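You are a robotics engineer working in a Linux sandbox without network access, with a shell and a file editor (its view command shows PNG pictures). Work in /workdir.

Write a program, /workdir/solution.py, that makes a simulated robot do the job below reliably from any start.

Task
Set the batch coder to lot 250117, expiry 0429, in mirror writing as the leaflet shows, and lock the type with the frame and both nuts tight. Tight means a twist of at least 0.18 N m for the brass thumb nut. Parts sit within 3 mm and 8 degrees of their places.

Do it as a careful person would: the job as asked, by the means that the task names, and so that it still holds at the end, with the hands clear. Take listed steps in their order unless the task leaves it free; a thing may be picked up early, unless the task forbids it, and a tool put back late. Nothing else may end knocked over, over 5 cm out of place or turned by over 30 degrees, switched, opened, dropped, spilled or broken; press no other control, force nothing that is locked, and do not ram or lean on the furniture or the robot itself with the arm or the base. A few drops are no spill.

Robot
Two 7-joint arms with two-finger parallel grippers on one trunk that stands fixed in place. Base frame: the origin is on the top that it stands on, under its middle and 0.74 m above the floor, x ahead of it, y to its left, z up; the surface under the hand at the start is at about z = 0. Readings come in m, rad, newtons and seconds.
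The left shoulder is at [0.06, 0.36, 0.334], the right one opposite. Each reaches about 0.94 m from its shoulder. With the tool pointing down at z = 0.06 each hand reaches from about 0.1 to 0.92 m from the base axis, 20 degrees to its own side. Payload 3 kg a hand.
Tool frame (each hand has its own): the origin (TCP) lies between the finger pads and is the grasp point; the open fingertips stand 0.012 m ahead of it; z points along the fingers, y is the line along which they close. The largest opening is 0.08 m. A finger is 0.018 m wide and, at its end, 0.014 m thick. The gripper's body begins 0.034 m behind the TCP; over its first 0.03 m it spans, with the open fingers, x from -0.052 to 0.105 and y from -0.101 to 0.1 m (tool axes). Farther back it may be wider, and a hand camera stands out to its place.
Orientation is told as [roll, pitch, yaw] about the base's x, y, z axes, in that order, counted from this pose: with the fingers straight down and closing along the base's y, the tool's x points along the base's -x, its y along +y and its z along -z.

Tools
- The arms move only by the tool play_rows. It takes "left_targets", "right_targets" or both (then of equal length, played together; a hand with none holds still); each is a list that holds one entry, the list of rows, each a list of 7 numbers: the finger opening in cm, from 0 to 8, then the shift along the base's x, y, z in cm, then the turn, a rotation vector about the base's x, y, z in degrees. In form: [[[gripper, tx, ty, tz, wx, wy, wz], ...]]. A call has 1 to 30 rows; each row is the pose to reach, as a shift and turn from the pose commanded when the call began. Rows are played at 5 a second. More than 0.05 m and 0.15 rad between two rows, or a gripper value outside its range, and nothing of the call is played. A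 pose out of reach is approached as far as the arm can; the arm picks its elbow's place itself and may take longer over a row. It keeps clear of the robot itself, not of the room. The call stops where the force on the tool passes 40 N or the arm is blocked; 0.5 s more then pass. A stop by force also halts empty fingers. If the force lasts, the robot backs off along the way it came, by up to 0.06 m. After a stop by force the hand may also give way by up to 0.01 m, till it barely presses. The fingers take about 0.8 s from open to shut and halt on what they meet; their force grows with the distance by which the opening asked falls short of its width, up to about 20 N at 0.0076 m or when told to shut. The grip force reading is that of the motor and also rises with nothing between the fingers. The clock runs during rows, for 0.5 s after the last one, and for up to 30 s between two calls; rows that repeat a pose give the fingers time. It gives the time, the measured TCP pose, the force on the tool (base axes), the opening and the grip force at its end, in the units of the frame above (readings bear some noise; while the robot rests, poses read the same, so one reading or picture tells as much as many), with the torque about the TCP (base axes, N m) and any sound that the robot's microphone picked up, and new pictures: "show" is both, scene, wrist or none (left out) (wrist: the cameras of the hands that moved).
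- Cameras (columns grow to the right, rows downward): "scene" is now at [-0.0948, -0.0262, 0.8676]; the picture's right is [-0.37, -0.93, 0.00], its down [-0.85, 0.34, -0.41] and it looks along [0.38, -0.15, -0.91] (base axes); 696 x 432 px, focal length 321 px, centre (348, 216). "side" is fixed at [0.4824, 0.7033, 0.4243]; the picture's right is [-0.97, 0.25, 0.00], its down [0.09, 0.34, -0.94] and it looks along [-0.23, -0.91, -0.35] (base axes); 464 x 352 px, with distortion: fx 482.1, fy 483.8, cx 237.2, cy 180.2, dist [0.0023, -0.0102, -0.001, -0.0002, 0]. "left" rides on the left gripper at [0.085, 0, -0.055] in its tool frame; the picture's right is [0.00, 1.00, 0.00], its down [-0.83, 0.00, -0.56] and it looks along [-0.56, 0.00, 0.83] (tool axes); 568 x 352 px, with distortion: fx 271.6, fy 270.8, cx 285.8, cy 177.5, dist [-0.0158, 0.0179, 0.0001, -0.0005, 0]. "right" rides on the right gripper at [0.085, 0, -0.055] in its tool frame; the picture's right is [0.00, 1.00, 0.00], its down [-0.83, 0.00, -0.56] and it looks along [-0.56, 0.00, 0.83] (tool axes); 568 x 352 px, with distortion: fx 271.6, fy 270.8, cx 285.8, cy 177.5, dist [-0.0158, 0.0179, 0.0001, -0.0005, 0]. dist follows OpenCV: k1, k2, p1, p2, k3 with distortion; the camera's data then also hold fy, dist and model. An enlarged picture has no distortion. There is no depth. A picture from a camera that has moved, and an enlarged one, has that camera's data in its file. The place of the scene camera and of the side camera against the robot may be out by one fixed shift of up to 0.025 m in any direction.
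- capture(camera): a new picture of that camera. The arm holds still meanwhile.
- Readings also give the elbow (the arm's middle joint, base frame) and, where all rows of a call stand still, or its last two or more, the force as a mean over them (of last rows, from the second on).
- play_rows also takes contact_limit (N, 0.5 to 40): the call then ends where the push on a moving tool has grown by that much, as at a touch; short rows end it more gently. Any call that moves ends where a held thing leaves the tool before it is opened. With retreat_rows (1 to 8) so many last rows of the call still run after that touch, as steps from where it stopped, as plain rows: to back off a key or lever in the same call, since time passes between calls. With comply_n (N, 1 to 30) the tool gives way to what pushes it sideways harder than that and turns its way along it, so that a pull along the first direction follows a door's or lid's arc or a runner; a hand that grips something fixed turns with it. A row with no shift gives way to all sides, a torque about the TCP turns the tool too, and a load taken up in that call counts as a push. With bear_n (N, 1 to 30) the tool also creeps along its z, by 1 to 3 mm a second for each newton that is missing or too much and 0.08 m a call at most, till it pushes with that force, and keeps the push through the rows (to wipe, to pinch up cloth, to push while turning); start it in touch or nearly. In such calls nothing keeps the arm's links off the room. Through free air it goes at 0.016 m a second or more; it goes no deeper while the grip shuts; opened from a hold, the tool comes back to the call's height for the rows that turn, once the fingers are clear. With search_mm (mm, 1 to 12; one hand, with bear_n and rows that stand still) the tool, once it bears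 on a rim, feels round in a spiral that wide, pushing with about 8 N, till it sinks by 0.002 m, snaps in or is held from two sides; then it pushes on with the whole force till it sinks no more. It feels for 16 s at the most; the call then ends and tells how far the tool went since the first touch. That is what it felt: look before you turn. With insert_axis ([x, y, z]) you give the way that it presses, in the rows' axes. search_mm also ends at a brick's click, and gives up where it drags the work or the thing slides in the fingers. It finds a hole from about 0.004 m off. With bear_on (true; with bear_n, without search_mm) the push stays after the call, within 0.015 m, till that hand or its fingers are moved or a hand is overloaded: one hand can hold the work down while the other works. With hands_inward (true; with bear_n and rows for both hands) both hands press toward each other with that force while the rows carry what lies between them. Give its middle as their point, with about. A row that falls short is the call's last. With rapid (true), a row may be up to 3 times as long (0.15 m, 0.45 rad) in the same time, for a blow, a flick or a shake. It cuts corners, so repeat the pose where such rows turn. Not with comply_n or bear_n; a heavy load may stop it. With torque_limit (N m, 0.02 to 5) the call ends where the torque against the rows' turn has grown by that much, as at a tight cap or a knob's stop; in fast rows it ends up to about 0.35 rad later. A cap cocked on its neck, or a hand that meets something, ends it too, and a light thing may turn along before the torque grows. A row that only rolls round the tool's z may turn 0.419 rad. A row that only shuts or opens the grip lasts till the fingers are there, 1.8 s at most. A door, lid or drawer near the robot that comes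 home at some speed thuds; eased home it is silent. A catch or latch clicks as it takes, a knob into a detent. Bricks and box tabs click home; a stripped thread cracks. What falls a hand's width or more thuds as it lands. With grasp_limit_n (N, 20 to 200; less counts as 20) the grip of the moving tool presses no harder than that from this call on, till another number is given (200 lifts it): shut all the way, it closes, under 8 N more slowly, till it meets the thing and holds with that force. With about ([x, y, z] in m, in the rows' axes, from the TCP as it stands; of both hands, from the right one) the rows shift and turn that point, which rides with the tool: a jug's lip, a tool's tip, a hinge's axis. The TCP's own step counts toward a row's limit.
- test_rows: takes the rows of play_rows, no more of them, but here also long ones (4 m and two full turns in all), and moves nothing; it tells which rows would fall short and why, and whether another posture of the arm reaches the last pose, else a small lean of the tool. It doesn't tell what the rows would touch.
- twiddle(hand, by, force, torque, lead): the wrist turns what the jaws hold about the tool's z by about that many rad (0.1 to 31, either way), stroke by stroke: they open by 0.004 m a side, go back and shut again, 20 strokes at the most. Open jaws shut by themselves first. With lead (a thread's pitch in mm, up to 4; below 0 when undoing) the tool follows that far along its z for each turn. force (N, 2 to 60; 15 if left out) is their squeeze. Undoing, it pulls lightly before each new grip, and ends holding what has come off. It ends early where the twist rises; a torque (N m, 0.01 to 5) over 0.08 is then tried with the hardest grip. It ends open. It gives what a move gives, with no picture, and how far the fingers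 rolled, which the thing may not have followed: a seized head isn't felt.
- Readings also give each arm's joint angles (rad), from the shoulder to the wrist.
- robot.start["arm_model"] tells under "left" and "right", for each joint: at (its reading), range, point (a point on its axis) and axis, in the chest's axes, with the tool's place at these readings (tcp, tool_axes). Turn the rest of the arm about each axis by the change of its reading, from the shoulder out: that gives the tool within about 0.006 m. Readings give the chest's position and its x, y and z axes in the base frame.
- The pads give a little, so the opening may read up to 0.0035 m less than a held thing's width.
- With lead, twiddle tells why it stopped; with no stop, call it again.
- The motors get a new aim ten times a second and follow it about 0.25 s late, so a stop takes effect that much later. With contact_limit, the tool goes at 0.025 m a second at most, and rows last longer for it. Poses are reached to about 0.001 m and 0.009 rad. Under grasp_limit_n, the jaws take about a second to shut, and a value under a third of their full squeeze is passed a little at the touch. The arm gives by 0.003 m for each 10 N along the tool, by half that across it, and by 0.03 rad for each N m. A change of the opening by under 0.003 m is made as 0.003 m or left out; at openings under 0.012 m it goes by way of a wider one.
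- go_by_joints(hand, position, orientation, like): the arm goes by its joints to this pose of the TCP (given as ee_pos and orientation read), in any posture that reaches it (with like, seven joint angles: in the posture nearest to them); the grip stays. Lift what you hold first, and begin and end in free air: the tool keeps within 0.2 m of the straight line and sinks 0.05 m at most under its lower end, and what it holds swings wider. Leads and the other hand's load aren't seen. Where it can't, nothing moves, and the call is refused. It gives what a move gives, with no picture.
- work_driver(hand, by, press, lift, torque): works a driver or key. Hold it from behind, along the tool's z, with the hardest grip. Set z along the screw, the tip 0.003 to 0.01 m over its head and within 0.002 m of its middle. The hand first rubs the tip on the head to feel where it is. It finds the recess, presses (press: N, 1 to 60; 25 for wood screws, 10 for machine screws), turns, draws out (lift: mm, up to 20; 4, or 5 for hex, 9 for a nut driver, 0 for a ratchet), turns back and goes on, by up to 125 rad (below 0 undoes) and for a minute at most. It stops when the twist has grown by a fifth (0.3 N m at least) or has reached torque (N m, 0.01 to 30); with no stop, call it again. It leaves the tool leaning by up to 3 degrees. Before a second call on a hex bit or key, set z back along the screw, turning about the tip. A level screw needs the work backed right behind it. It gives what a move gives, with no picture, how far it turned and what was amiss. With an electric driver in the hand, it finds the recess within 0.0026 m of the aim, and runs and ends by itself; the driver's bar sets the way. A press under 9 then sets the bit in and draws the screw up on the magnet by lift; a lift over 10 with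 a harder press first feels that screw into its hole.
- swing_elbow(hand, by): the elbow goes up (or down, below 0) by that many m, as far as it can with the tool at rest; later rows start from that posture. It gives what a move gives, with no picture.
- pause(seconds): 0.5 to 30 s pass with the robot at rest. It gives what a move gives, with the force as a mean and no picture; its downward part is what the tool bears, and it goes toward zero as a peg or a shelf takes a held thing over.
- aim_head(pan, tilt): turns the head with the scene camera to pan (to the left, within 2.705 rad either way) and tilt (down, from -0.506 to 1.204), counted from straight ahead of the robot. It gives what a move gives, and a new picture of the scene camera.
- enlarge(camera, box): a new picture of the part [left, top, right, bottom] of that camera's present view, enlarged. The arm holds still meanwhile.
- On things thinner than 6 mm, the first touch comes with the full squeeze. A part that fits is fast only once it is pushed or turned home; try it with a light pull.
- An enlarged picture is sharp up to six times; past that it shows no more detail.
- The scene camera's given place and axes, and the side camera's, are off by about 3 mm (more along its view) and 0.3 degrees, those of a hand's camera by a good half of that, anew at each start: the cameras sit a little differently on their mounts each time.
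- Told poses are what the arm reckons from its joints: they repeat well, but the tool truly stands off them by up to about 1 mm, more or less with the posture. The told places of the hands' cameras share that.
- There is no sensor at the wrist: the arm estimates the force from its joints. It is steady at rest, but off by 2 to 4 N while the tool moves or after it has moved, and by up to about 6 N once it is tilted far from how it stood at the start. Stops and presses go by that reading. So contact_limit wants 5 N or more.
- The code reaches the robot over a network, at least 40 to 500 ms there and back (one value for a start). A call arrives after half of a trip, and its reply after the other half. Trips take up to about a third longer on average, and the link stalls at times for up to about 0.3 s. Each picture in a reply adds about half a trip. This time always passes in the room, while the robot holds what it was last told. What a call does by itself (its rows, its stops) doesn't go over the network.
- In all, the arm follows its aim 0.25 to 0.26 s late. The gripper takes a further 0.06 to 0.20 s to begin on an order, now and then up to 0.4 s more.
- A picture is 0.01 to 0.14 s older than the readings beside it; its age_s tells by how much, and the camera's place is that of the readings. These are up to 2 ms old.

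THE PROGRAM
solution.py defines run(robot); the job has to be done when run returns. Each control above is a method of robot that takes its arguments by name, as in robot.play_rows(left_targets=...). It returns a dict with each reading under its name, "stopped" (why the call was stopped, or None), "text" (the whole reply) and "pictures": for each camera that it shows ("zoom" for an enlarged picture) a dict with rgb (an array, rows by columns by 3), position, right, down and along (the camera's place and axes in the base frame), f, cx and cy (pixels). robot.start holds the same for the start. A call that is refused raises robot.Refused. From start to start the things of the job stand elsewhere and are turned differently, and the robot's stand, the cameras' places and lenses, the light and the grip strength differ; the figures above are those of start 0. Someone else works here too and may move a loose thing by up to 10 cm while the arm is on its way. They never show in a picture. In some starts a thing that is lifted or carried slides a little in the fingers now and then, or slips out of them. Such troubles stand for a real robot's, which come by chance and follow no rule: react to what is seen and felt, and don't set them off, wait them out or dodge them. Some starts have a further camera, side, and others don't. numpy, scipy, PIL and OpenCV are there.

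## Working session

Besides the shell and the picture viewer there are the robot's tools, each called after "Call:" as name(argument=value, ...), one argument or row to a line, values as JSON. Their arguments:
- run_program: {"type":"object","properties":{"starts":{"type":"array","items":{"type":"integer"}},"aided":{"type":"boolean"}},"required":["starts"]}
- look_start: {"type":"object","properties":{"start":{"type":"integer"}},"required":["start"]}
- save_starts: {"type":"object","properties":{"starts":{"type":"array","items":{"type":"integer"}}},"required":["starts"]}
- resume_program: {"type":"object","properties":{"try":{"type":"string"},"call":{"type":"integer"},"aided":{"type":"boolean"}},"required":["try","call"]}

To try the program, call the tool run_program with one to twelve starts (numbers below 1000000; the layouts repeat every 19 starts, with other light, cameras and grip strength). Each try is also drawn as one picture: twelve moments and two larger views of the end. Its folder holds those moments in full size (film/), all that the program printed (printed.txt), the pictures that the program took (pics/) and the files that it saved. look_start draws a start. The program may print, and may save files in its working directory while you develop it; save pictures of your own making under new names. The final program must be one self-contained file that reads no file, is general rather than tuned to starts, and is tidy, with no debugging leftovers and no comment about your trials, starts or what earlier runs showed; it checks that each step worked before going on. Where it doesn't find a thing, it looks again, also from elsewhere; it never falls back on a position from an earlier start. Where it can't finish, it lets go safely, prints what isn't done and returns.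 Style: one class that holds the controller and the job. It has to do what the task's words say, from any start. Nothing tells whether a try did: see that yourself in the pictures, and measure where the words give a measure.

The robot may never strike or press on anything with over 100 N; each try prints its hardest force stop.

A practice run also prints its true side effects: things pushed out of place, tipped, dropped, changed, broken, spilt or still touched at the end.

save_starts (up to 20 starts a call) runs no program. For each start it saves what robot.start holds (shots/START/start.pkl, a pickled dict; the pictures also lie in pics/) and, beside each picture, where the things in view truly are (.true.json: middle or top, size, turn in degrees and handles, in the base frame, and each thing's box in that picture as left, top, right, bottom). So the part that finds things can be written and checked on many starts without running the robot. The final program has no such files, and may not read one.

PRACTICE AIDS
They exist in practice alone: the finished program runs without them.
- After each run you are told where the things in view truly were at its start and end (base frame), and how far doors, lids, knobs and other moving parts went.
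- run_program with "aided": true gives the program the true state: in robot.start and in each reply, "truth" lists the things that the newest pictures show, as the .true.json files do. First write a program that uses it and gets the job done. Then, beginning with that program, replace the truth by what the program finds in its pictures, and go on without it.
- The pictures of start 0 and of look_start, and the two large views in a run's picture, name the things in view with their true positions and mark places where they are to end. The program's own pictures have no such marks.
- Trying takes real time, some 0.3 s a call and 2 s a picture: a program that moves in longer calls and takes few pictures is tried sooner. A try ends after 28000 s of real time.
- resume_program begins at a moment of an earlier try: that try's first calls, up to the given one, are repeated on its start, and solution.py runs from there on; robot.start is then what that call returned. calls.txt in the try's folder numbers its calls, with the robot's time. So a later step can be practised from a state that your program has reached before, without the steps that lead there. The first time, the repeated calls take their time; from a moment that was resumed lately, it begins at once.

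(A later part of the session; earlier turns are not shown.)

```bash
cd /workdir && cat src/a_geometry.py && cat src/b_shapes.py
```

```text
"""Sets the batch coder to lot 250117, expiry 0429, and locks the type with the frame and both nuts.

Lengths are in mm and angles in degrees, except where the robot is spoken to. A pose is a 4 x 4 matrix.
"""
import itertools
from types import SimpleNamespace as Record

import cv2
import numpy as np
from scipy.spatial.transform import Rotation

LOT, EXPIRY = "250117", "0429"
TIGHT = 0.18  # N m

# ---------------------------------------------------------------- poses and boxes

X, Y, Z = np.eye(3)
FINGERS_DOWN = np.diag([-1.0, 1.0, -1.0, 1.0])


def at(x=0.0, y=0.0, z=0.0):
    pose = np.eye(4)
    pose[:3, 3] = x, y, z
    return pose


def turn(axis, degrees=1.0):
    pose = np.eye(4)
    pose[:3, :3] = Rotation.from_rotvec(np.multiply(axis, degrees), degrees=True).as_matrix()
    return pose


def inverse(pose):
    return np.linalg.inv(pose)


def place(pose):
    return pose[:3, 3]


def carry(pose, points):
    return np.asarray(points, float) @ pose[:3, :3].T + pose[:3, 3]


def turn_between(a, b):
    """The rotation vector, in the base's axes, that takes pose a to pose b."""
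    return Rotation.from_matrix(b[:3, :3] @ a[:3, :3].T).as_rotvec(degrees=True)


def heading(vector):
    return np.degrees(np.arctan2(vector[1], vector[0]))


def wrap(degrees):
    return (degrees + 180.0) % 360.0 - 180.0


def lean(pose):
    """The angle between a pose's z and the vertical."""
    return np.degrees(np.arccos(np.clip(pose[2, 2], -1, 1)))


def level(pose):
    return at(*place(pose)) @ turn(Z, heading(pose[:3, 0]))


def length(vectors):
    return np.linalg.norm(vectors, axis=-1)


def unit(vectors):
    return vectors / (length(vectors)[..., None] + 1e-12)


def hand_pose(point, yaw=0.0, pitch=0.0):
    """Fingers down; the camera looks toward the heading yaw, and pitch raises it."""
    return at(*point) @ turn(Z, yaw) @ turn(Y, pitch) @ FINGERS_DOWN


def box(xs, ys, zs, pose=np.eye(4)):
    """A box is its middle's pose and its half sides."""
    spans = np.array([xs, ys, zs], float)
    return pose @ at(*spans.mean(1)), np.abs(spans[:, 1] - spans[:, 0]) / 2


def posed(pose, boxes, grow=0.0):
    return [(pose @ middle, half + grow) for middle, half in boxes]


def corners(solid):
    middle, half = solid
    return carry(middle, np.array(list(itertools.product((-1, 1), repeat=3))) * half)


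def hidden(eye, points, boxes, reach=1.0):
    """Which lines from the eye to the points (reach times as long) pass through one of the boxes."""
    result = np.zeros(len(points), bool)
    for middle, half in boxes:
        origin = (eye - place(middle)) @ middle[:3, :3]
        way = (points - eye) @ middle[:3, :3] + 1e-9
        near, far = (-half - origin) / way, (half - origin) / way
        enter, leave = np.minimum(near, far).max(1), np.maximum(near, far).min(1)
        result |= (enter < leave) & (enter < reach) & (leave > 0)
    return result


def clearance(first, second):
    """The least gap between two lists of boxes, by their separating axes; below 0 where they overlap."""
    if not first or not second:
        return np.inf
    (pose_a, half_a), (pose_b, half_b) = (map(np.array, zip(*boxes)) for boxes in (first, second))
    offset = pose_b[None, :, :3, 3] - pose_a[:, None, :3, 3]
    rough = length(offset) - length(half_a)[:, None] - length(half_b)[None]
    i, j = np.nonzero(rough < 30)
    if not len(i):
        return rough.min()
    axes_a, axes_b = pose_a[i, :3, :3].swapaxes(1, 2), pose_b[j, :3, :3].swapaxes(1, 2)
    crossed = unit(np.cross(axes_a[:, :, None], axes_b[:, None]).reshape(-1, 9, 3))
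    axes = np.concatenate([axes_a, axes_b, crossed], 1)
    gaps = np.abs(np.einsum("nkc,nc->nk", axes, offset[i, j]))
    for sides, half in ((axes_a, half_a[i]), (axes_b, half_b[j])):
        gaps -= np.einsum("nks,ns->nk", np.abs(np.einsum("nkc,nsc->nks", axes, sides)), half)
    gaps[length(axes) < 0.99] = -np.inf
    return min(gaps.max(1).min(), 30.0)


# ---------------------------------------------------------------- the hand and the parts

TIP = 12.0  # how far the fingertips stand ahead of the tool's origin
PALM = [box((-20, 20), (-102, 102), (-34, -52)), box((-32, 32), (-102, 102), (-52, -100)),
        box((-28, -53), (-32, 32), (-42, -84)), box((-14, 14), (-15, 15), (-15, 15), at(90, 0, -62) @ turn(Y, -34)),
        box((30, 85), (-8, 8), (-60, -95)), box((-60, 60), (-60, 60), (-100, -260))]


def fingers(opening):
    boxes = []
    for side in (-1, 1):
        def across(inner, outer):
            return side * (opening / 2 + inner), side * (opening / 2 + outer)
        boxes += [box((-9, 9), across(0, 14), (-6, TIP - 3)), box((-6.5, 6.5), across(0, 14), (TIP - 3, TIP)),
                  box((-10, 10), across(9, 20), (-6, -15)), box((-11, 11), across(9, 26), (-15, -34))]
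    return boxes


WARM, BRASS, COOL, BLUE, LIGHT = np.float32([[1, 0, -1], [0.7, 0.4, -0.95], [-1, 0, 1], [0, 0.3, 0.7], [1 / 3] * 3])


def edge_points(start, end, first_face, second_face, colour, spacing):
    """Rows of [point, direction, the normals of the two faces that meet there, the colour that falls off there]."""
    start, end = np.array(start, float), np.array(end, float)
    count = max(3, int(length(end - start) / spacing))
    margin = min(0.2, 1.2 / length(end - start))
    return [[start + share * (end - start), unit(end - start), first_face, second_face, colour]
            for share in np.linspace(margin, 1 - margin, count)]


def box_edges(solid, rounding, colour, spacing=1.2):
    middle, half = solid
    half, rows = half - rounding, []
    for along, first, second in ((X, Y, Z), (Y, Z, X), (Z, X, Y)):
        for a, b in itertools.product((-1, 1), repeat=2):
            centre = place(middle) + (a * first + b * second) * half
            rows += edge_points(centre - along * half, centre + along * half, a * first, b * second, colour, spacing)
    return rows


def rim_edges(x, y, wide, deep, colour, hole=False, spacing=2.0):
    """The edges of a rectangular top face at z = 0, or of a hole in it."""
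    rows, half = [], np.array([wide, deep, 0]) / 2
    for out, along in ((X, Y), (-X, Y), (Y, X), (-Y, X)):
        centre = np.array([x, y, 0]) + out * half
        rows += edge_points(centre - along * half, centre + along * half, Z, -out if hole else out, colour, spacing)
    return rows


def circle_edges(radius, z, face, colour, hole=False):
    rows = []
    for angle in np.linspace(0, 2 * np.pi, int(radius * 5), endpoint=False):
        out = np.array([np.cos(angle), np.sin(angle), 0])
        rows.append([out * radius + z * Z, np.cross(Z, out), face, -out if hole else out, colour])
    return rows


def shape(boxes, outline=(), rims=(), rounding=0.0):
    """Outline edges count where they bound the part in a picture; rims count wherever their top face shows."""
    edges = np.array([*outline, *rims], float)
    return Record(boxes=boxes, edges=edges, is_rim=np.arange(len(edges)) >= len(outline), rounding=rounding)


# A type: origin under its foot, y toward the top of its figure.
TYPE_WIDE, FOOT_LONG, FOOT_HIGH, BODY_LONG, TYPE_HIGH = 13.0, 22.0, 8.8, 17.2, 25.0
TYPE_BOXES = [box((-TYPE_WIDE / 2, TYPE_WIDE / 2), (-FOOT_LONG / 2, FOOT_LONG / 2), (0, FOOT_HIGH)),
              box((-TYPE_WIDE / 2, TYPE_WIDE / 2), (-BODY_LONG / 2, BODY_LONG / 2), (FOOT_HIGH - 2, TYPE_HIGH))]
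TYPE = shape(TYPE_BOXES, outline=[row for solid in TYPE_BOXES for row in box_edges(solid, 0.8, WARM)], rounding=0.8)

# The holder: origin in the middle of its top, y toward the lot row. Mirror writing runs from +x to -x.
HOLDER_HIGH, POCKET_DEEP, POCKET_PITCH, ROW_Y, STUD_X, STUD_HIGH = 24.0, 8.0, 17.0, 16.0, 69.0, 17.5
POCKETS = [Record(figure=figure, pose=at(((len(text) - 1) / 2 - k) * POCKET_PITCH, y, -POCKET_DEEP))
           for text, y in ((LOT, ROW_Y), (EXPIRY, -ROW_Y)) for k, figure in enumerate(text)]
STUDS = [box((x - 3, x + 3), (-3, 3), (0, STUD_HIGH)) for x in (-STUD_X, STUD_X)]
HOLDER = shape([box((-90, 90), (-42, 42), (-HOLDER_HIGH, 0))] + STUDS,
               rims=rim_edges(0, 0, 180, 84, COOL) + [row for pocket in POCKETS for row in rim_edges(
                   *place(pocket.pose)[:2], 13.8, 22.8, BLUE, hole=True, spacing=1.5)])

# The frame: origin in the middle of its top, y toward the long window.
FRAME_WIDE, FRAME_THICK = 58.0, 5.0
FRAME_HOLES = [(0, ROW_Y, 100, 18.2), (0, -ROW_Y, 66, 18.2), (STUD_X, 0, 6.9, 6.9), (-STUD_X, 0, 6.9, 6.9)]
FRAME = shape([box((-83, 83), (-FRAME_WIDE / 2, FRAME_WIDE / 2), (-FRAME_THICK, 0))],
              rims=rim_edges(0, 0, 166, FRAME_WIDE, LIGHT) + [
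                  row for hole in FRAME_HOLES for row in rim_edges(*hole, LIGHT, hole=True)])

# A nut: origin in the middle of its top.
NUT_RADIUS, NUT_HIGH, KNURL_HIGH = 13.0, 11.0, 8.5
NUT = shape([box((-12.6, 12.6), (-5.2, 5.2), (-NUT_HIGH, 0), turn(Z, yaw)) for yaw in (0, 45, 90, 135)],
            outline=circle_edges(NUT_RADIUS, 0, Z, BRASS) + circle_edges(NUT_RADIUS, -KNURL_HIGH, -Z, BRASS),
            rims=circle_edges(3.3, 0, Z, LIGHT, hole=True))

# The board, known by the rims of its two trays: origin over its middle at their top, x away from the robot.
BOARD_HIGH, RIM_HIGH = 8.0, 4.5
BOARD = box((-150, 150), (-330, 330), (-RIM_HIGH - BOARD_HIGH, -RIM_HIGH))
TRAYS = shape([box(xs, np.add(ys, y), (-RIM_HIGH, 0)) for y in (-216, 216) for xs, ys in (
    ((-102, -97), (-79, 79)), ((27, 32), (-79, 79)), ((-102, 32), (-79, -74)), ((-102, 32), (74, 79)))],
    rims=[row for y in (-216, 216) for row in rim_edges(-35, y, 133.5, 158, WARM, spacing=4.0)
          + rim_edges(-35, y, 125, 150, WARM, hole=True, spacing=4.0)])

# The leaflet leans back behind the board: origin on the table under its lower edge, x away from the robot.
LEAFLET_BEHIND, LEAFLET_FACE = 176.0, at(0, 0, 7) @ turn(Y, -54)
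LEAFLET = shape([box((-1, 325), (-222, 222), (-8, 0), LEAFLET_FACE)], rims=[
    [carry(LEAFLET_FACE, point), *(np.array(ways) @ LEAFLET_FACE[:3, :3].T), colour]
    for point, *ways, colour in rim_edges(160, 0, 320, 420, LIGHT, spacing=4.0)])


def oval(x, y, wide, high):
    return [(x + wide * np.cos(angle), y + high * np.sin(angle)) for angle in np.linspace(0, 2 * np.pi, 25)]


# The middle lines of the figures on the types, seen from above.
STROKES = {
    "0": [oval(0, 0, 3.7, 6)],
    "1": [[(2.6, 3), (-0.6, 6), (-0.6, -6)]],
    "2": [[(3.4, 3.5), (2.3, 5.3), (0, 6), (-2.4, 5.2), (-3.5, 2.8), (-2.8, 0.9), (3.5, -6), (-3.7, -6)]],
    "3": [[(3.1, 4), (2, 5.4), (0, 5.9), (-2.3, 5.1), (-3.2, 3), (-2.3, 0.9), (0, 0), (-2.6, -0.9), (-3.6, -3),
           (-2.6, -5.2), (0, -6.1), (2.3, -5.5), (3.5, -4.2)]],
    "4": [[(-1.8, -6), (-1.9, 6), (3.9, -2.4), (-3.8, -2.3)]],
    "5": [[(-3.2, 6), (2.6, 6), (2.8, 0.4), (0, 1.7), (-2.6, 0.7), (-3.7, -2), (-2.6, -4.9), (0, -6), (2.2, -5.4),
           (3.5, -4)]],
    "7": [[(3.6, 6), (-3.7, 6), (1.1, -6)]],
    "8": [oval(0, 3, 3.1, 2.9), oval(0, -3, 3.7, 3)],
    "9": [oval(0, 2.3, 3.65, 3.6), [(-3.7, 2.3), (-3.7, -2), (-2.7, -4.9), (0, -6.1), (2, -5.7), (3.3, -4.7)]],
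}
```

```bash
cd /workdir && cat src/c_fit.py && cat src/d_find.py
```

```text
# ---------------------------------------------------------------- pictures and fitting

def project(view, points):
    local = carry(inverse(view.pose), points)
    return local[..., :2] / np.maximum(local[..., 2:], 1.0) * view.focal + view.centre


def sight(view, pixels):
    """The directions in which a view's pixels look."""
    plane = (np.asarray(pixels, float) - view.centre) / view.focal
    return np.concatenate([plane, np.ones_like(plane[..., :1])], -1) @ view.pose[:3, :3].T


def on_level(view, pixels, height):
    ways = sight(view, pixels)
    return place(view.pose) + ways * (height - view.pose[2, 3]) / np.minimum(ways[..., 2:], -1e-3)


def in_picture(view, pixels, margin=2):
    size = np.array(view.rgb.shape[1::-1])
    return ((pixels > margin) & (pixels < size - 1 - margin)).all(-1)


def sample(image, pixels):
    pixels = pixels.astype(np.float32)
    return cv2.remap(image, pixels[..., 0], pixels[..., 1], cv2.INTER_LINEAR, borderMode=cv2.BORDER_REPLICATE)


def visible_edges(view, part, pose, blockers=(), alike=()):
    """The edge points that a view should show, the way across each, and the colour that falls off that way."""
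    eye = carry(inverse(pose), place(view.pose))
    point, along, first, second, colour = part.edges.swapaxes(0, 1)
    to_eye = eye - point
    faces = (to_eye * first).sum(1) > 0, (to_eye * second).sum(1) > 0
    across = unit(np.cross(along, to_eye))
    outward = np.where(part.is_rim[:, None], second, first + second)
    across *= np.sign((across * outward).sum(1))[:, None]
    point = point + across * part.rounding
    shown = np.where(part.is_rim, faces[0], faces[0] != faces[1])
    if part.rounding:
        shown &= ~hidden(eye, point + across * (0.45 * part.rounding + 0.3), part.boxes, reach=9)
    point, across = carry(pose, point), across @ pose[:3, :3].T
    shown &= in_picture(view, project(view, point), 4)
    shown[shown] = ~hidden(place(view.pose), point[shown], [*view.blockers, *blockers])
    shown[shown] = ~hidden(place(view.pose), point[shown], alike, reach=2)
    return point[shown], across[shown], colour[shown]


def find_edges(view, point, across, colour, reach):
    """How far off each edge point the picture's edge lies, how clear it is, and the size of a pixel there."""
    pixel = carry(inverse(view.pose), point)[:, 2] / view.focal[0]
    step = np.maximum(reach / 10, 0.35 * pixel)
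    offsets = np.arange(-12, 13) * step[:, None]
    profile = sample(view.smooth, project(view, point[:, None] + offsets[..., None] * across[:, None]))
    profile = np.einsum("nkc,nc->nk", profile, colour)
    fall = profile[:, :-4] + profile[:, 1:-3] - profile[:, 3:-1] - profile[:, 4:]
    best = (fall * (1 - 0.5 * np.linspace(-1, 1, 21) ** 2))[:, 1:-1].argmax(1) + 1
    before, peak, after = (fall[np.arange(len(best)), best + k] for k in (-1, 0, 1))
    between = np.clip(0.5 * (after - before) / np.maximum(2 * peak - before - after, 1e-3), -1, 1)
    return (best - 10 + between) * step, np.clip((peak - 3) / 14, 0, 1), pixel


def fit(views, part, guess, spread, reaches=(2.5, 1.5, 0.8, 0.5, 0.4), blockers=(), alike=()):
    """Move a part till its edges lie on those in the views.

    spread tells how far the guess may be off along and about the part's own axes. Edges are left out
    where they lie behind a blocker, or before or behind a box that is alike in colour.
    Gives the pose and the share of its edges that were found.
    """
    pose, spread, share = guess, np.array(spread, float), 0.0
    for reach in reaches:
        found = []
        for view in views:
            point, across, colour = visible_edges(view, part, pose, blockers, alike)
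            if len(point):
                lever = np.radians(np.cross(point - place(pose), across))
                rates = np.hstack([across @ pose[:3, :3], lever @ pose[:3, :3]])
                found.append((rates, *find_edges(view, point, across, colour, reach)))
        if sum(len(item[0]) for item in found) < 12:
            return guess, 0.0
        rates, offsets, clarity, pixel = (np.concatenate(column) for column in zip(*found))
        gone = inverse(guess) @ pose
        gone = np.r_[place(gone), turn_between(np.eye(4), gone)]
        change, scale = np.zeros(6), np.maximum(0.7 * pixel, reach / 5)
        for widen in (4, 2, 1, 1, 1):
            weights = clarity / (1 + ((offsets - rates @ change) / (scale * widen)) ** 2) ** 2 / (1.5 * scale) ** 2
            change = np.linalg.solve(rates.T @ (rates * weights[:, None]) + np.diag(spread ** -2),
                                     rates.T @ (weights * offsets) - gone / spread ** 2)
        pose = pose @ at(*change[:3]) @ turn(change[3:])
        share = np.mean((clarity > 0.2) & (np.abs(offsets - rates @ change) < np.maximum(1.2 * pixel, 0.2)))
    return pose, share


# ---------------------------------------------------------------- finding the large parts

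def lattice(half_x, half_y, cell):
    """Points of the plane z = 0, as rows along y and columns along x."""
    x, y = np.meshgrid(*(np.arange(-int(half / cell), int(half / cell) + 1) * cell for half in (half_x, half_y)))
    return np.dstack([x, y, 0 * x])


def search(views, part, plane, yaws, reach, cell=2.5):
    """The poses in a plane, within reach of its origin, where a part's rims best match the views' edges."""
    rims = part.edges[part.is_rim]
    span = int(length(rims[:, 0]).max() / cell) + 2
    points, grain = lattice(reach[0] + span * cell, reach[1] + span * cell, cell), 0
    for view in views:
        pixels = project(view, carry(plane, points))
        flat = cv2.GaussianBlur(sample(view.smooth, pixels), (0, 0), 0.6)
        slopes = ((cv2.Sobel(flat, -1, 1, 0) + 1j * cv2.Sobel(flat, -1, 0, 1)) ** 2).sum(-1)
        grain = grain + slopes / (np.abs(slopes) + 90 ** 2) * in_picture(view, pixels, 4)
    found = []
    for yaw in yaws:
        spots, ways = np.rint(carry(turn(Z, yaw), rims[:, 0]) / cell).astype(int), carry(turn(Z, yaw), rims[:, 3])
        pattern = np.zeros((2 * span + 1, 2 * span + 1), complex)
        np.add.at(pattern, (spots[:, 1] + span, spots[:, 0] + span), (ways[:, 0] + 1j * ways[:, 1]) ** 2)
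        score = sum(cv2.matchTemplate(np.float32(piece(grain)), np.float32(piece(pattern)), cv2.TM_CCORR)
                    for piece in (np.real, np.imag))
        _, best, _, (column, row) = cv2.minMaxLoc(score)
        found.append((best, plane @ at(*points[row + span, column + span]) @ turn(Z, yaw)))
    return [pose for _, pose in sorted(found, key=lambda item: -item[0])]


def locate(views, part, plane, yaws, reach, spread, flips=(0,), blockers=()):
    """Search for a part and fit the best matches. Gives the pose and the share of its edges that were found."""
    guesses = [pose @ turn(Z, flip) for pose in search(views, part, plane, yaws, reach)[:3] for flip in flips]
    fits = [fit(views, part, guess, spread, (6, 4, 3, 2, 1.5), blockers) for guess in guesses]
    return max(fits, key=lambda item: item[1])


# ---------------------------------------------------------------- finding and reading types and nuts

GLYPH_CELL, PATCH_CELL = 0.25, 0.6
STANCES = {"upright": (TYPE, np.eye(4), 180), "on its wide side": (TYPE, turn(Y, 90), 360),
           "on its narrow side": (TYPE, turn(X, 98), 360), "on its head": (TYPE, turn(X, 180), 180),
           "nut": (NUT, np.eye(4), 1)}


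def draw_figure(strokes):
    points = lattice(5.25, 7.5, GLYPH_CELL)
    image = np.zeros(points.shape[:2], np.float32)
    for stroke in strokes:
        spots = np.rint((np.array(stroke) - points[0, 0, :2]) / GLYPH_CELL * 16).astype(np.int32)
        cv2.polylines(image, [spots], False, 1.0, 8, cv2.LINE_8, 4)
    return cv2.GaussianBlur(image, (0, 0), 2)


FIGURES = {figure: draw_figure(strokes) for figure, strokes in STROKES.items()}


def read_figure(view, pose, slack=0.75):
    """The figure on a type, how well it matches, and the type's pose with y toward the figure's top."""
    face = carry(pose, lattice(5.25 + slack, 7.5 + slack, GLYPH_CELL) + (TYPE_HIGH + 0.6) * Z)
    ink = cv2.GaussianBlur(-sample(view.smooth[..., 0], project(view, face)), (0, 0), 1)
    match, figure, flip = max((cv2.matchTemplate(image, pattern, cv2.TM_CCOEFF_NORMED).max(), figure, flip)
                              for figure, pattern in FIGURES.items()
                              for flip, image in ((0, ink), (180, ink[::-1, ::-1].copy())))
    return figure, match, pose @ turn(Z, flip)


def faces(view, pose):
    """Whether a type's figure shows in a view."""
    top = carry(pose, TYPE_HIGH * Z)
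    return unit(place(view.pose) - top) @ pose[:3, 2] > 0.35 and in_picture(view, project(view, top), 8)


def chroma(view):
    return (view.smooth @ WARM) / (view.smooth.sum(-1) + 30)


def warmth(view):
    """From 0 to 1, how far each pixel has the colour of wood or brass, or the glare of brass."""
    red, green, blue = view.smooth.transpose(2, 0, 1)
    glare = (np.minimum(red, green) > max(225, 1.35 * np.median(green))) & (red > blue + 12)
    return np.clip((chroma(view) - view.tint - 0.07) / 0.08 + 3 * glare, 0, 1).astype(np.float32)


def middle(part, pose):
    return carry(pose, 0.5 * TYPE_HIGH * Z if part is TYPE else -0.5 * NUT_HIGH * Z if part is NUT else 0 * Z)


def lowest(part, pose):
    return min(corners(solid)[:, 2].min() for solid in posed(pose, part.boxes))


def resting(part, pose, point, height):
    """The pose shifted so that the part stands over the point, on a surface of that height."""
    shift = np.subtract(point[:2], middle(part, pose)[:2])
    return at(*shift, height - lowest(part, pose)) @ pose


def warm_spots(view, known):
    """The places of warm patches in a wide view that none of the known boxes accounts for."""
    mask = cv2.morphologyEx(np.uint8(warmth(view) > 0.5), cv2.MORPH_CLOSE, np.ones((3, 3)))
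    points = on_level(view, np.stack([columns, rows], -1), 0.0)
    mask[rows, columns] = ~hidden(place(view.pose), points, [*view.blockers, *known])
    _, _, stats, centres = cv2.connectedComponentsWithStats(cv2.morphologyEx(mask, cv2.MORPH_OPEN, np.ones((3, 3))))
    points = on_level(view, centres[1:], BOARD_HIGH + 10)
    areas = stats[1:, cv2.CC_STAT_AREA] * (carry(inverse(view.pose), points)[:, 2] / view.focal[0]) ** 2
    return list(points[(areas > 90) & (areas < 5000)])


def patch_of(view, point, known):
    """A small picture round a point: 1 where it is warm, -1 where it is not, 0 where that tells nothing."""
    points = point + lattice(42, 42, PATCH_CELL) @ view.pose[:3, :3].T
    pixels = project(view, points)
    warm = cv2.morphologyEx(sample(warmth(view), pixels), cv2.MORPH_CLOSE, cv2.getStructuringElement(2, (7, 7)))
    image, eye = (2 * warm - 1) * in_picture(view, pixels, 0), place(view.pose)
    image[hidden(eye, points.reshape(-1, 3), view.blockers).reshape(image.shape)] = 0
    image[hidden(eye, points.reshape(-1, 3), known, reach=2).reshape(image.shape) & (image > 0)] = 0
    return Record(view=view, image=np.float32(image), origin=pixels[0, 0], step=pixels[1, 1] - pixels[0, 0])


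def silhouette(patch, part, pose):
    image = np.zeros_like(patch.image)
    for solid in posed(pose, part.boxes):
        spots = (project(patch.view, corners(solid)) - patch.origin) / patch.step
        cv2.fillConvexPoly(image, cv2.convexHull(np.rint(spots * 16).astype(np.int32)), 1.0, cv2.LINE_8, 4)
    return cv2.erode(image, np.ones((2, 2)))


def overlap(patch, part, pose):
    """From 0 to 1, how well a part's silhouette covers the warm patch that it lies on."""
    inside = silhouette(patch, part, pose) > 0
    near = cv2.dilate(np.uint8(inside), np.ones((15, 15))) > 0
    both = np.maximum(patch.image[inside], 0).sum()
    return both / (np.abs(patch.image[inside]).sum() + np.maximum(patch.image[near & ~inside], 0).sum() + 20)


def recognise(view, point, ground, known):
    """Which type or nut a view shows near a point, and how it lies; None if there is none.

    ground gives the height of the surface under a point; known are the boxes of all else that may show.
    """
    patch, shift, found = patch_of(view, point, known), 26, []
    for stance, (part, tilt, period) in STANCES.items():
        matches = []
        for yaw in range(0, period, 10):
            pose = turn(Z, yaw) @ tilt
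            pose = at(*point - middle(part, pose)) @ pose
            pattern = silhouette(patch, part, pose)[shift:-shift, shift:-shift]
            _, best, _, spot = cv2.minMaxLoc(cv2.matchTemplate(patch.image, pattern, cv2.TM_CCORR))
            matches.append((best, yaw, pose, project(view, point) + np.subtract(spot, shift) * patch.step))
        matches.sort(key=lambda match: -match[0])
        others = [match for match in matches if abs(wrap((match[1] - matches[0][1]) * 360 / period)) > 50]
        for _, _, pose, pixel in matches[:1] + others[:1]:
            above = point[2] - lowest(part, pose)
            height = ground(on_level(view, pixel, ground(point) + above))
            guess = resting(part, pose, on_level(view, pixel, height + above), height)
            found.append(examine(patch, part, stance, guess, known))
    best = max(found, key=lambda thing: thing.score)
    return best if best.score > 0.95 else None


def examine(patch, part, stance, guess, known):
    """Fit one guess at a loose thing, read its figure, and score it."""
    upward = np.abs(guess[2, :3]) > 0.7
    spread = np.r_[np.where(upward, 1.0, 4), np.where(upward, 0.1 if part is NUT else 10, 2)]
    pose, share = fit([patch.view], part, guess, spread, (3, 2, 1.2, 0.8, 0.5), known)
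    score, figure = 0.5 * share + overlap(patch, part, pose), None
    if part is TYPE and faces(patch.view, pose):
        figure, match, pose = read_figure(patch.view, pose)
        score, figure = score + 0.6 * (match - 0.6), figure if match > 0.7 else None
    return Record(part=part, stance=stance, pose=pose, figure=figure, score=score)
```

```bash
cd /workdir && cat devlib.py && cat /tmp/t1.py /tmp/t2.py && ls runs | tail -30
```

```text
import sys, pickle, json
_src=''.join(open('/workdir/src/'+f).read() for f in ('a_geometry.py','b_shapes.py','c_fit.py','d_find.py'))
exec(compile(_src,'lib','exec'))
np.set_printoptions(precision=2,suppress=True,linewidth=170)
def mkview(p,corr=np.eye(4),blockers=()):
    T=np.eye(4); T[:3,:3]=Rotation.from_matrix(np.array([p['right'],p['down'],p['along']]).T).as_matrix(); T[:3,3]=np.array(p['position'])*1000
    return Record(rgb=p['rgb'],smooth=cv2.GaussianBlur(p['rgb'].astype(np.float32),(0,0),0.7),pose=T@corr,told=T,focal=np.array([p['f'],p.get('fy',p['f'])]),centre=np.array([p['cx'],p['cy']])-0.5,blockers=list(blockers))
def six(T): return np.r_[place(T),turn_between(np.eye(4),T)]
def draw(view,items,blockers=(),scale=1):
    im=cv2.resize(np.ascontiguousarray(view.rgb[:,:,::-1]),None,fx=scale,fy=scale,interpolation=cv2.INTER_CUBIC)
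    for part,pose in items:
        pt,_,_=visible_edges(view,part,pose,blockers)
        for u in project(view,pt): cv2.circle(im,tuple(int(round(x*16)) for x in (u+.5)*scale-.5),12,(0,0,255) if part is not TYPE else (0,255,0),-1,cv2.LINE_AA,4)
    return np.ascontiguousarray(im[::-1,::-1])
class D:
    def __init__(s,robot):
        s.r=robot; s.st=robot.start; s.g={'left':80,'right':80}; s.out=open('log.txt','w',buffering=1); s.n=0; s.corr={'left':np.eye(4),'right':np.eye(4)}; s.views=[]
        s.mount=at(85,0,-55)@np.array([[0,-.8271,-.5621,0],[1,0,0,0],[0,-.5621,.8271,0],[0,0,0,1]])
    def p(s,*a): print(*a,file=s.out)
    def pose(s,h):
        T=at(*np.array(s.st[h+'_ee_pos'])*1000); T[:3,:3]=Rotation.from_euler('xyz',s.st[h+'_orientation']).as_matrix()@FINGERS_DOWN[:3,:3]; return T
    def brief(s,h,tag=''):
        st=s.st
        extra=[l for l in st['text'].split('\n') if not any(l.startswith(k) for k in ('t:','left_','right_','chest','head','left joints','right joints'))]
        s.p(tag,st['t'],h,np.array(st[h+'_ee_pos'])*1000,np.degrees(st[h+'_orientation']),'F',st[h+'_ft_force'],'T',st[h+'_ft_torque'],'w',st[h+'_width'],st[h+'_grasp_force'],st['stopped'] or '',extra or '')
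    def rel(s,h,d=(0,0,0),w=(0,0,0),g=None,step=40,hold=0,wstep=8,tag='rel',**kw):
        if g is not None: s.g[h]=g
        n=int(max(1,np.ceil(max(length(np.array(d))/step,length(np.array(w))/wstep))))
        rows=[[float(s.g[h]/10),*[float(x/10*k/n) for x in d],*[float(x*k/n) for x in w]] for k in range(1,n+1)]; rows+=[rows[-1]]*hold
        s.st=s.r.play_rows(**{h+'_targets':[rows]},**kw)
        s.brief(h,tag); return s.st
    def move(s,h,T,**kw):
        P=s.pose(h); return s.rel(h,place(T)-place(P),turn_between(P,T),tag='move',**kw)
    def keep(s,v,h):
        v.hand=s.pose(h); v.width=s.st[h+'_width']*1000; s.views.append(Record(**{k:x for k,x in vars(v).items() if k!='smooth'})); return v
    def cap(s,h):
        return s.keep(mkview(s.r.capture(camera=h)['pictures'][h],s.corr[h],posed(s.pose(h),fingers(s.st[h+'_width']*1000),1.0)),h)
    def zoom(s,h,pts):
        v=Record(pose=s.pose(h)@s.mount@s.corr[h],focal=np.array([271.6,270.8]),centre=np.array([285.8,177.5]))
        uv=project(v,np.atleast_2d(pts)); c=(uv.min(0)+uv.max(0))/2; hw=min(284,max(47,(np.ptp(uv[:,0])/2+4),(np.ptp(uv[:,1])/2+4)*568/352)); half=np.array([hw,hw*352/568])
        c=np.clip(c,half,[568,352]-half); res=s.r.enlarge(camera=h,box=[int(round(x)) for x in np.r_[c-half,c+half]]); s.truth=res.get('truth')
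        return s.keep(mkview(res['pictures']['zoom'],s.corr[h],posed(s.pose(h),fingers(s.st[h+'_width']*1000),1.0)),h)
    def show(s,v,items,blockers=()):
        s.n+=1; cv2.imwrite(f'd{s.n:03d}.png',draw(v,items,blockers)); return s.n
    def save(s): pickle.dump(s.views,open('views.pkl','wb'))
def truth_pose(t,z): return at(t['centre'][0]*1000,t['centre'][1]*1000,z)@turn(Z,t['yaw'])
import sys,time; sys.path.insert(0,'/workdir')
from devlib import *
S=[0,1,2,6,8,9,13,15,16,17]
for s in S:
    D_=pickle.load(open(f'runs/014_start{s}/log.pkl','rb')); T=D_['truth']; g=lambda n:[t for t in T if n in t['name']]
    W=[mkview(l['pic'],blockers=posed(l['pose'],fingers(80),1.5)) for l in D_['log'] if l['tag']!='zoom']
    t0=time.time()
    H,q=locate(W[:2],HOLDER,at(320,0,32),range(0,180,3),(200,300),[5,5,1,.5,.5,3],(0,180)); t1=time.time()
    e=lambda P,t:six(inverse(truth_pose(t,P[2,3]))@P)[[0,1,5]]
    print(s,'H',e(H,g('holder')[0]),round(q,2),round(t1-t0,1),end=' ')
    F,q=locate(W,FRAME,at(350,0,21),range(0,180,3),(220,350),[5,5,1,.5,.5,3],(0,180),posed(H,HOLDER.boxes)); print('F',e(F,g('frame')[0]),round(q,2),end=' ')
    B,q=locate(W,TRAYS,at(320,0,12.5),np.arange(-6,6.1,1),(120,200),[5,5,.3,.1,.1,2]); print('B',six(B)[[0,1,5]],round(q,2),end=' ')
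    L,q=locate(W[:2],LEAFLET,B@LEAFLET_STANDS,np.arange(-3,3.1,1),(20,160),[3,5,5,1,.3,1]); t=g('leaflet')[0]
    print('L',carry(L,[-160,0,0])-[t['centre'][0]*1000-t['size'][1]*500,t['centre'][1]*1000,0],round(heading(L[:3,1])-180-t['yaw'],1),round(q,2),round(time.time()-t0,1))
import sys,time; sys.path.insert(0,'/workdir')
from devlib import *
import devlib
S=[0,1,2,6,8,9,13,15,16,17]
NAMES=dict(zero='0',one='1',two='2',three='3',four='4',five='5',seven='7',eight='8',nine='9')
rng=np.random.default_rng(0); scores=[]; bad=[]
for s in S:
    D_=pickle.load(open(f'runs/014_start{s}/log.pkl','rb')); T=D_['truth']; g=lambda n:[t for t in T if n in t['name']]
    mk=lambda l:mkview(l['pic'],blockers=posed(l['pose'],fingers(80),1.5))
    WL=[l for l in D_['log'] if l['tag']!='zoom']; W=[mk(l) for l in WL]
    tint={l['hand']:np.median(chroma(v)) for l,v in zip(WL,W)}
    for l,v in zip(WL,W): v.tint=tint[l['hand']]
    H,q=locate(W[:2],HOLDER,at(320,0,32),range(0,180,3),(200,300),[5,5,1,.5,.5,3],(0,180))
    B,q=locate(W,TRAYS,at(320,0,12.5),np.arange(-6,6.1,1),(120,200),[5,5,.3,.1,.1,2])
    L,q=max((fit(W[:2],LEAFLET,B@at(LEAFLET_BEHIND,y,-12.5),[4,6,.2,.1,.3,1],(8,5,3,2)) for y in range(-130,131,10)),key=lambda i:i[1]*sum(len(visible_edges(v,LEAFLET,i[0])[0]) for v in W[:2])); t=g('leaflet')[0]
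    print(s,'L',place(L)-[t['centre'][0]*1000-t['size'][1]*500,t['centre'][1]*1000,0],round(heading(L[:3,0])-90-t['yaw'],1),round(q,2),{k:round(float(x),3) for k,x in tint.items()},end=' ')
    known=posed(B,TRAYS.boxes,2)+posed(L,LEAFLET.boxes,1)
    C=np.array([t['centre'] for t in T if 'figure' in t['name'] or 'nut' in t['name']])*1000; seen=np.zeros(len(C),bool); extra=[]
    for v in W:
        for p in warm_spots(v,known):
            d=length((C-p)[:,:2])
            if d.min()<14: seen[d.argmin()]=True
            elif abs(p[1])<560: extra.append(p[:2].round())
    print('missed',C[~seen],'extra',extra)
    def ground(p):
        l=carry(inverse(B),p); return 8.0 if abs(l[0])<150 and abs(l[1])<330 else 0.0
    for k,l in enumerate(D_['log']):
        if l['tag']!='zoom': continue
        v=mk(l); v.tint=tint[l['hand']]; t=l['thing']; c=np.array(t['centre'])*1000
        p=on_level(v,project(v,c+np.r_[rng.normal(0,3,2),0]),18)
        others=[(at(*o),np.array([8,8,13])) for o in C if length(o-c)>5]
        t0=time.time(); r=recognise(v,p,ground,known); dt=time.time()-t0
        want='nut' if 'nut' in t['name'] else {0:'upright',90:'on its wide side',98:'on its narrow side'}[t['tilt']]
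        ok=r is not None and r.stance==want and length((middle(r.part,r.pose)-c)[:2])<6
        if ok and want=='upright':
            f=NAMES[t['name'].split()[1]]; dy=wrap(heading(r.pose[:3,0])-t['yaw'])
            if f in '08': dy=wrap(2*dy)/2
            ok=r.figure==f and abs(dy)<4
        if ok and 'side' in want:
            0 and print('    lying',t['centre'],'top toward',round(heading(r.pose[:3,2])),'score',round(r.score,2),r.figure)
        if r is not None: scores.append((want,r.score))
        if not ok: bad.append((s,k)); print('   BAD',k,t['name'],t['centre'],t['yaw'],want,'->',r and (r.stance,r.figure,round(r.score,2),middle(r.part,r.pose),round(heading(r.pose[:3,0]))),round(dt,2))
for w in STANCES: 
    x=[b for a,b in scores if a==w]
    if x: print(w,len(x),np.percentile(x,[0,10,50,100]))
print(dt)
002_start0
003_start3
004_start14
004_start4
005_start1
006_start14
007_start14
008_start14
009_start14
010_start14
011_start14
012_start14
013_start14
014_start0
014_start1
014_start13
014_start15
014_start16
014_start17
014_start2
014_start6
014_start8
014_start9
```

```bash
cd /workdir && ls . runs/013_start14 runs/012_start14 | head -80; cat solution.py; cat /tmp/lst.py; cat mont.py
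```

```text
.:
__pycache__
dev.py
devlib.py
geo.py
mont.py
pics
runs
shots
showlog.py
solution.py
src
start0
state.pkl
v

runs/012_start14:
calls.txt
d001.png
d002.png
d003.png
d004.png
d005.png
d006.png
d007.png
d008.png
d009.png
d010.png
film
film.png
log.txt
pics
printed.txt
solution.py
views.pkl

runs/013_start14:
calls.txt
film
film.png
log.txt
pics
printed.txt
solution.py
import sys; sys.path.insert(0,'/workdir')
from devlib import *
def run(robot):
    d=D(robot); log=[]; truth={}
    def note(T):
        for t in T or []: truth[(t['name'],tuple(t['centre']))]=t
    note(robot.start['truth'])
    def both(targets):
        rows={}
        P={h:d.pose(h) for h in targets}
        n=int(max(max(np.ceil(length(place(T)-place(P[h]))/40),np.ceil(length(turn_between(P[h],T))/8)) for h,T in targets.items()))
        for h,T in targets.items():
            dd=(place(T)-place(P[h]))/10; w=turn_between(P[h],T)
            rows[h+'_targets']=[[[8.0,*map(float,dd*k/n),*map(float,w*k/n)] for k in range(1,n+1)]]
        d.st=robot.play_rows(**rows)
        for h in targets: d.brief(h); d.p(d.st[h+'_joint angles'],d.st[h+'_elbow'])
    done=set()
    for tag,(x,y,z,pitch) in (('A',(430,170,280,25)),('B',(340,230,270,38))):
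        both({'left':hand_pose((x,y,z),0,pitch),'right':hand_pose((x,-y,z),0,pitch)})
        for h in ('left','right'):
            r=robot.enlarge(camera=h,box=[0,0,568,352]); note(r['truth']); p=r['pictures']['zoom']
            log.append(dict(tag=tag,hand=h,pic=p,pose=d.pose(h))); v=mkview(p)
            for key,t in list(truth.items()):
                if not ('figure' in t['name'] or 'nut' in t['name']): continue
                c=np.array(t['centre'])*1000; u=project(v,c)
                if not (25<u[0]<543 and 25<u[1]<245) or (c[1]>0)!=(h=='left') or (key in done and t['tilt']<3): continue
                done.add(key); half=np.array([47,29]); u=np.clip(u,half,[568-47,352-29])
                r=robot.enlarge(camera=h,box=[int(round(q)) for q in np.r_[u-half,u+half]])
                log.append(dict(tag='zoom',hand=h,pic=r['pictures']['zoom'],thing=t,pose=d.pose(h)))
    pickle.dump(dict(log=log,truth=list(truth.values()),start={k:v for k,v in robot.start.items() if k!='pictures'}),open('log.pkl','wb'))
import json,glob,pickle
for s in range(19):
    st=pickle.load(open(f'shots/{s}/start.pkl','rb'))
    print('=== ',s, list(st['pictures']), st['left_ee_pos'], st['right_ee_pos'], st.get('chest position'), st.get('head pan, tilt'), st['pictures']['left']['f'],st['pictures']['left']['rgb'].shape,st['pictures']['scene']['f'])
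    seen={}
    for f in sorted(glob.glob(f'shots/{s}/pics/*.true.json')):
        for t in json.load(open(f))['things']:
            seen[(t['name'],tuple(t['centre']))]=t
    for k,t in sorted(seen.items()):
        print('  ',t['name'],t['centre'],t['yaw'],t['tilt'], t['size'] if 'type' not in t['name'] or 'holder' in t['name'] else '', {a:b for a,b in t.items() if a not in('name','centre','yaw','tilt','size','box','foot_top_z')} or '')
import sys, cv2, numpy as np
def mont(files,out,cols=2,rot=False,scale=1.0):
    ims=[cv2.imread(f) if isinstance(f,str) else f for f in files]
    if rot: ims=[i[::-1,::-1] for i in ims]
    ims=[cv2.resize(np.ascontiguousarray(i),None,fx=scale,fy=scale,interpolation=cv2.INTER_CUBIC if scale>1 else cv2.INTER_AREA) for i in ims]
    H=max(i.shape[0] for i in ims); W=max(i.shape[1] for i in ims)
    rows=(len(ims)+cols-1)//cols
    o=np.zeros((rows*H,cols*W,3),np.uint8)
    for k,i in enumerate(ims):
        o[k//cols*H:k//cols*H+i.shape[0],k%cols*W:k%cols*W+i.shape[1]]=i
        if isinstance(files[k],str): cv2.putText(o,files[k].split('/')[-1][:-4],(k%cols*W+3,k//cols*H+14),0,0.5,(0,255,255),1)
    cv2.imwrite(out,o)
if __name__=='__main__':
    a=sys.argv[1:]
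    mont(a[4:],a[0],int(a[1]),a[2]=='r',float(a[3]))
```

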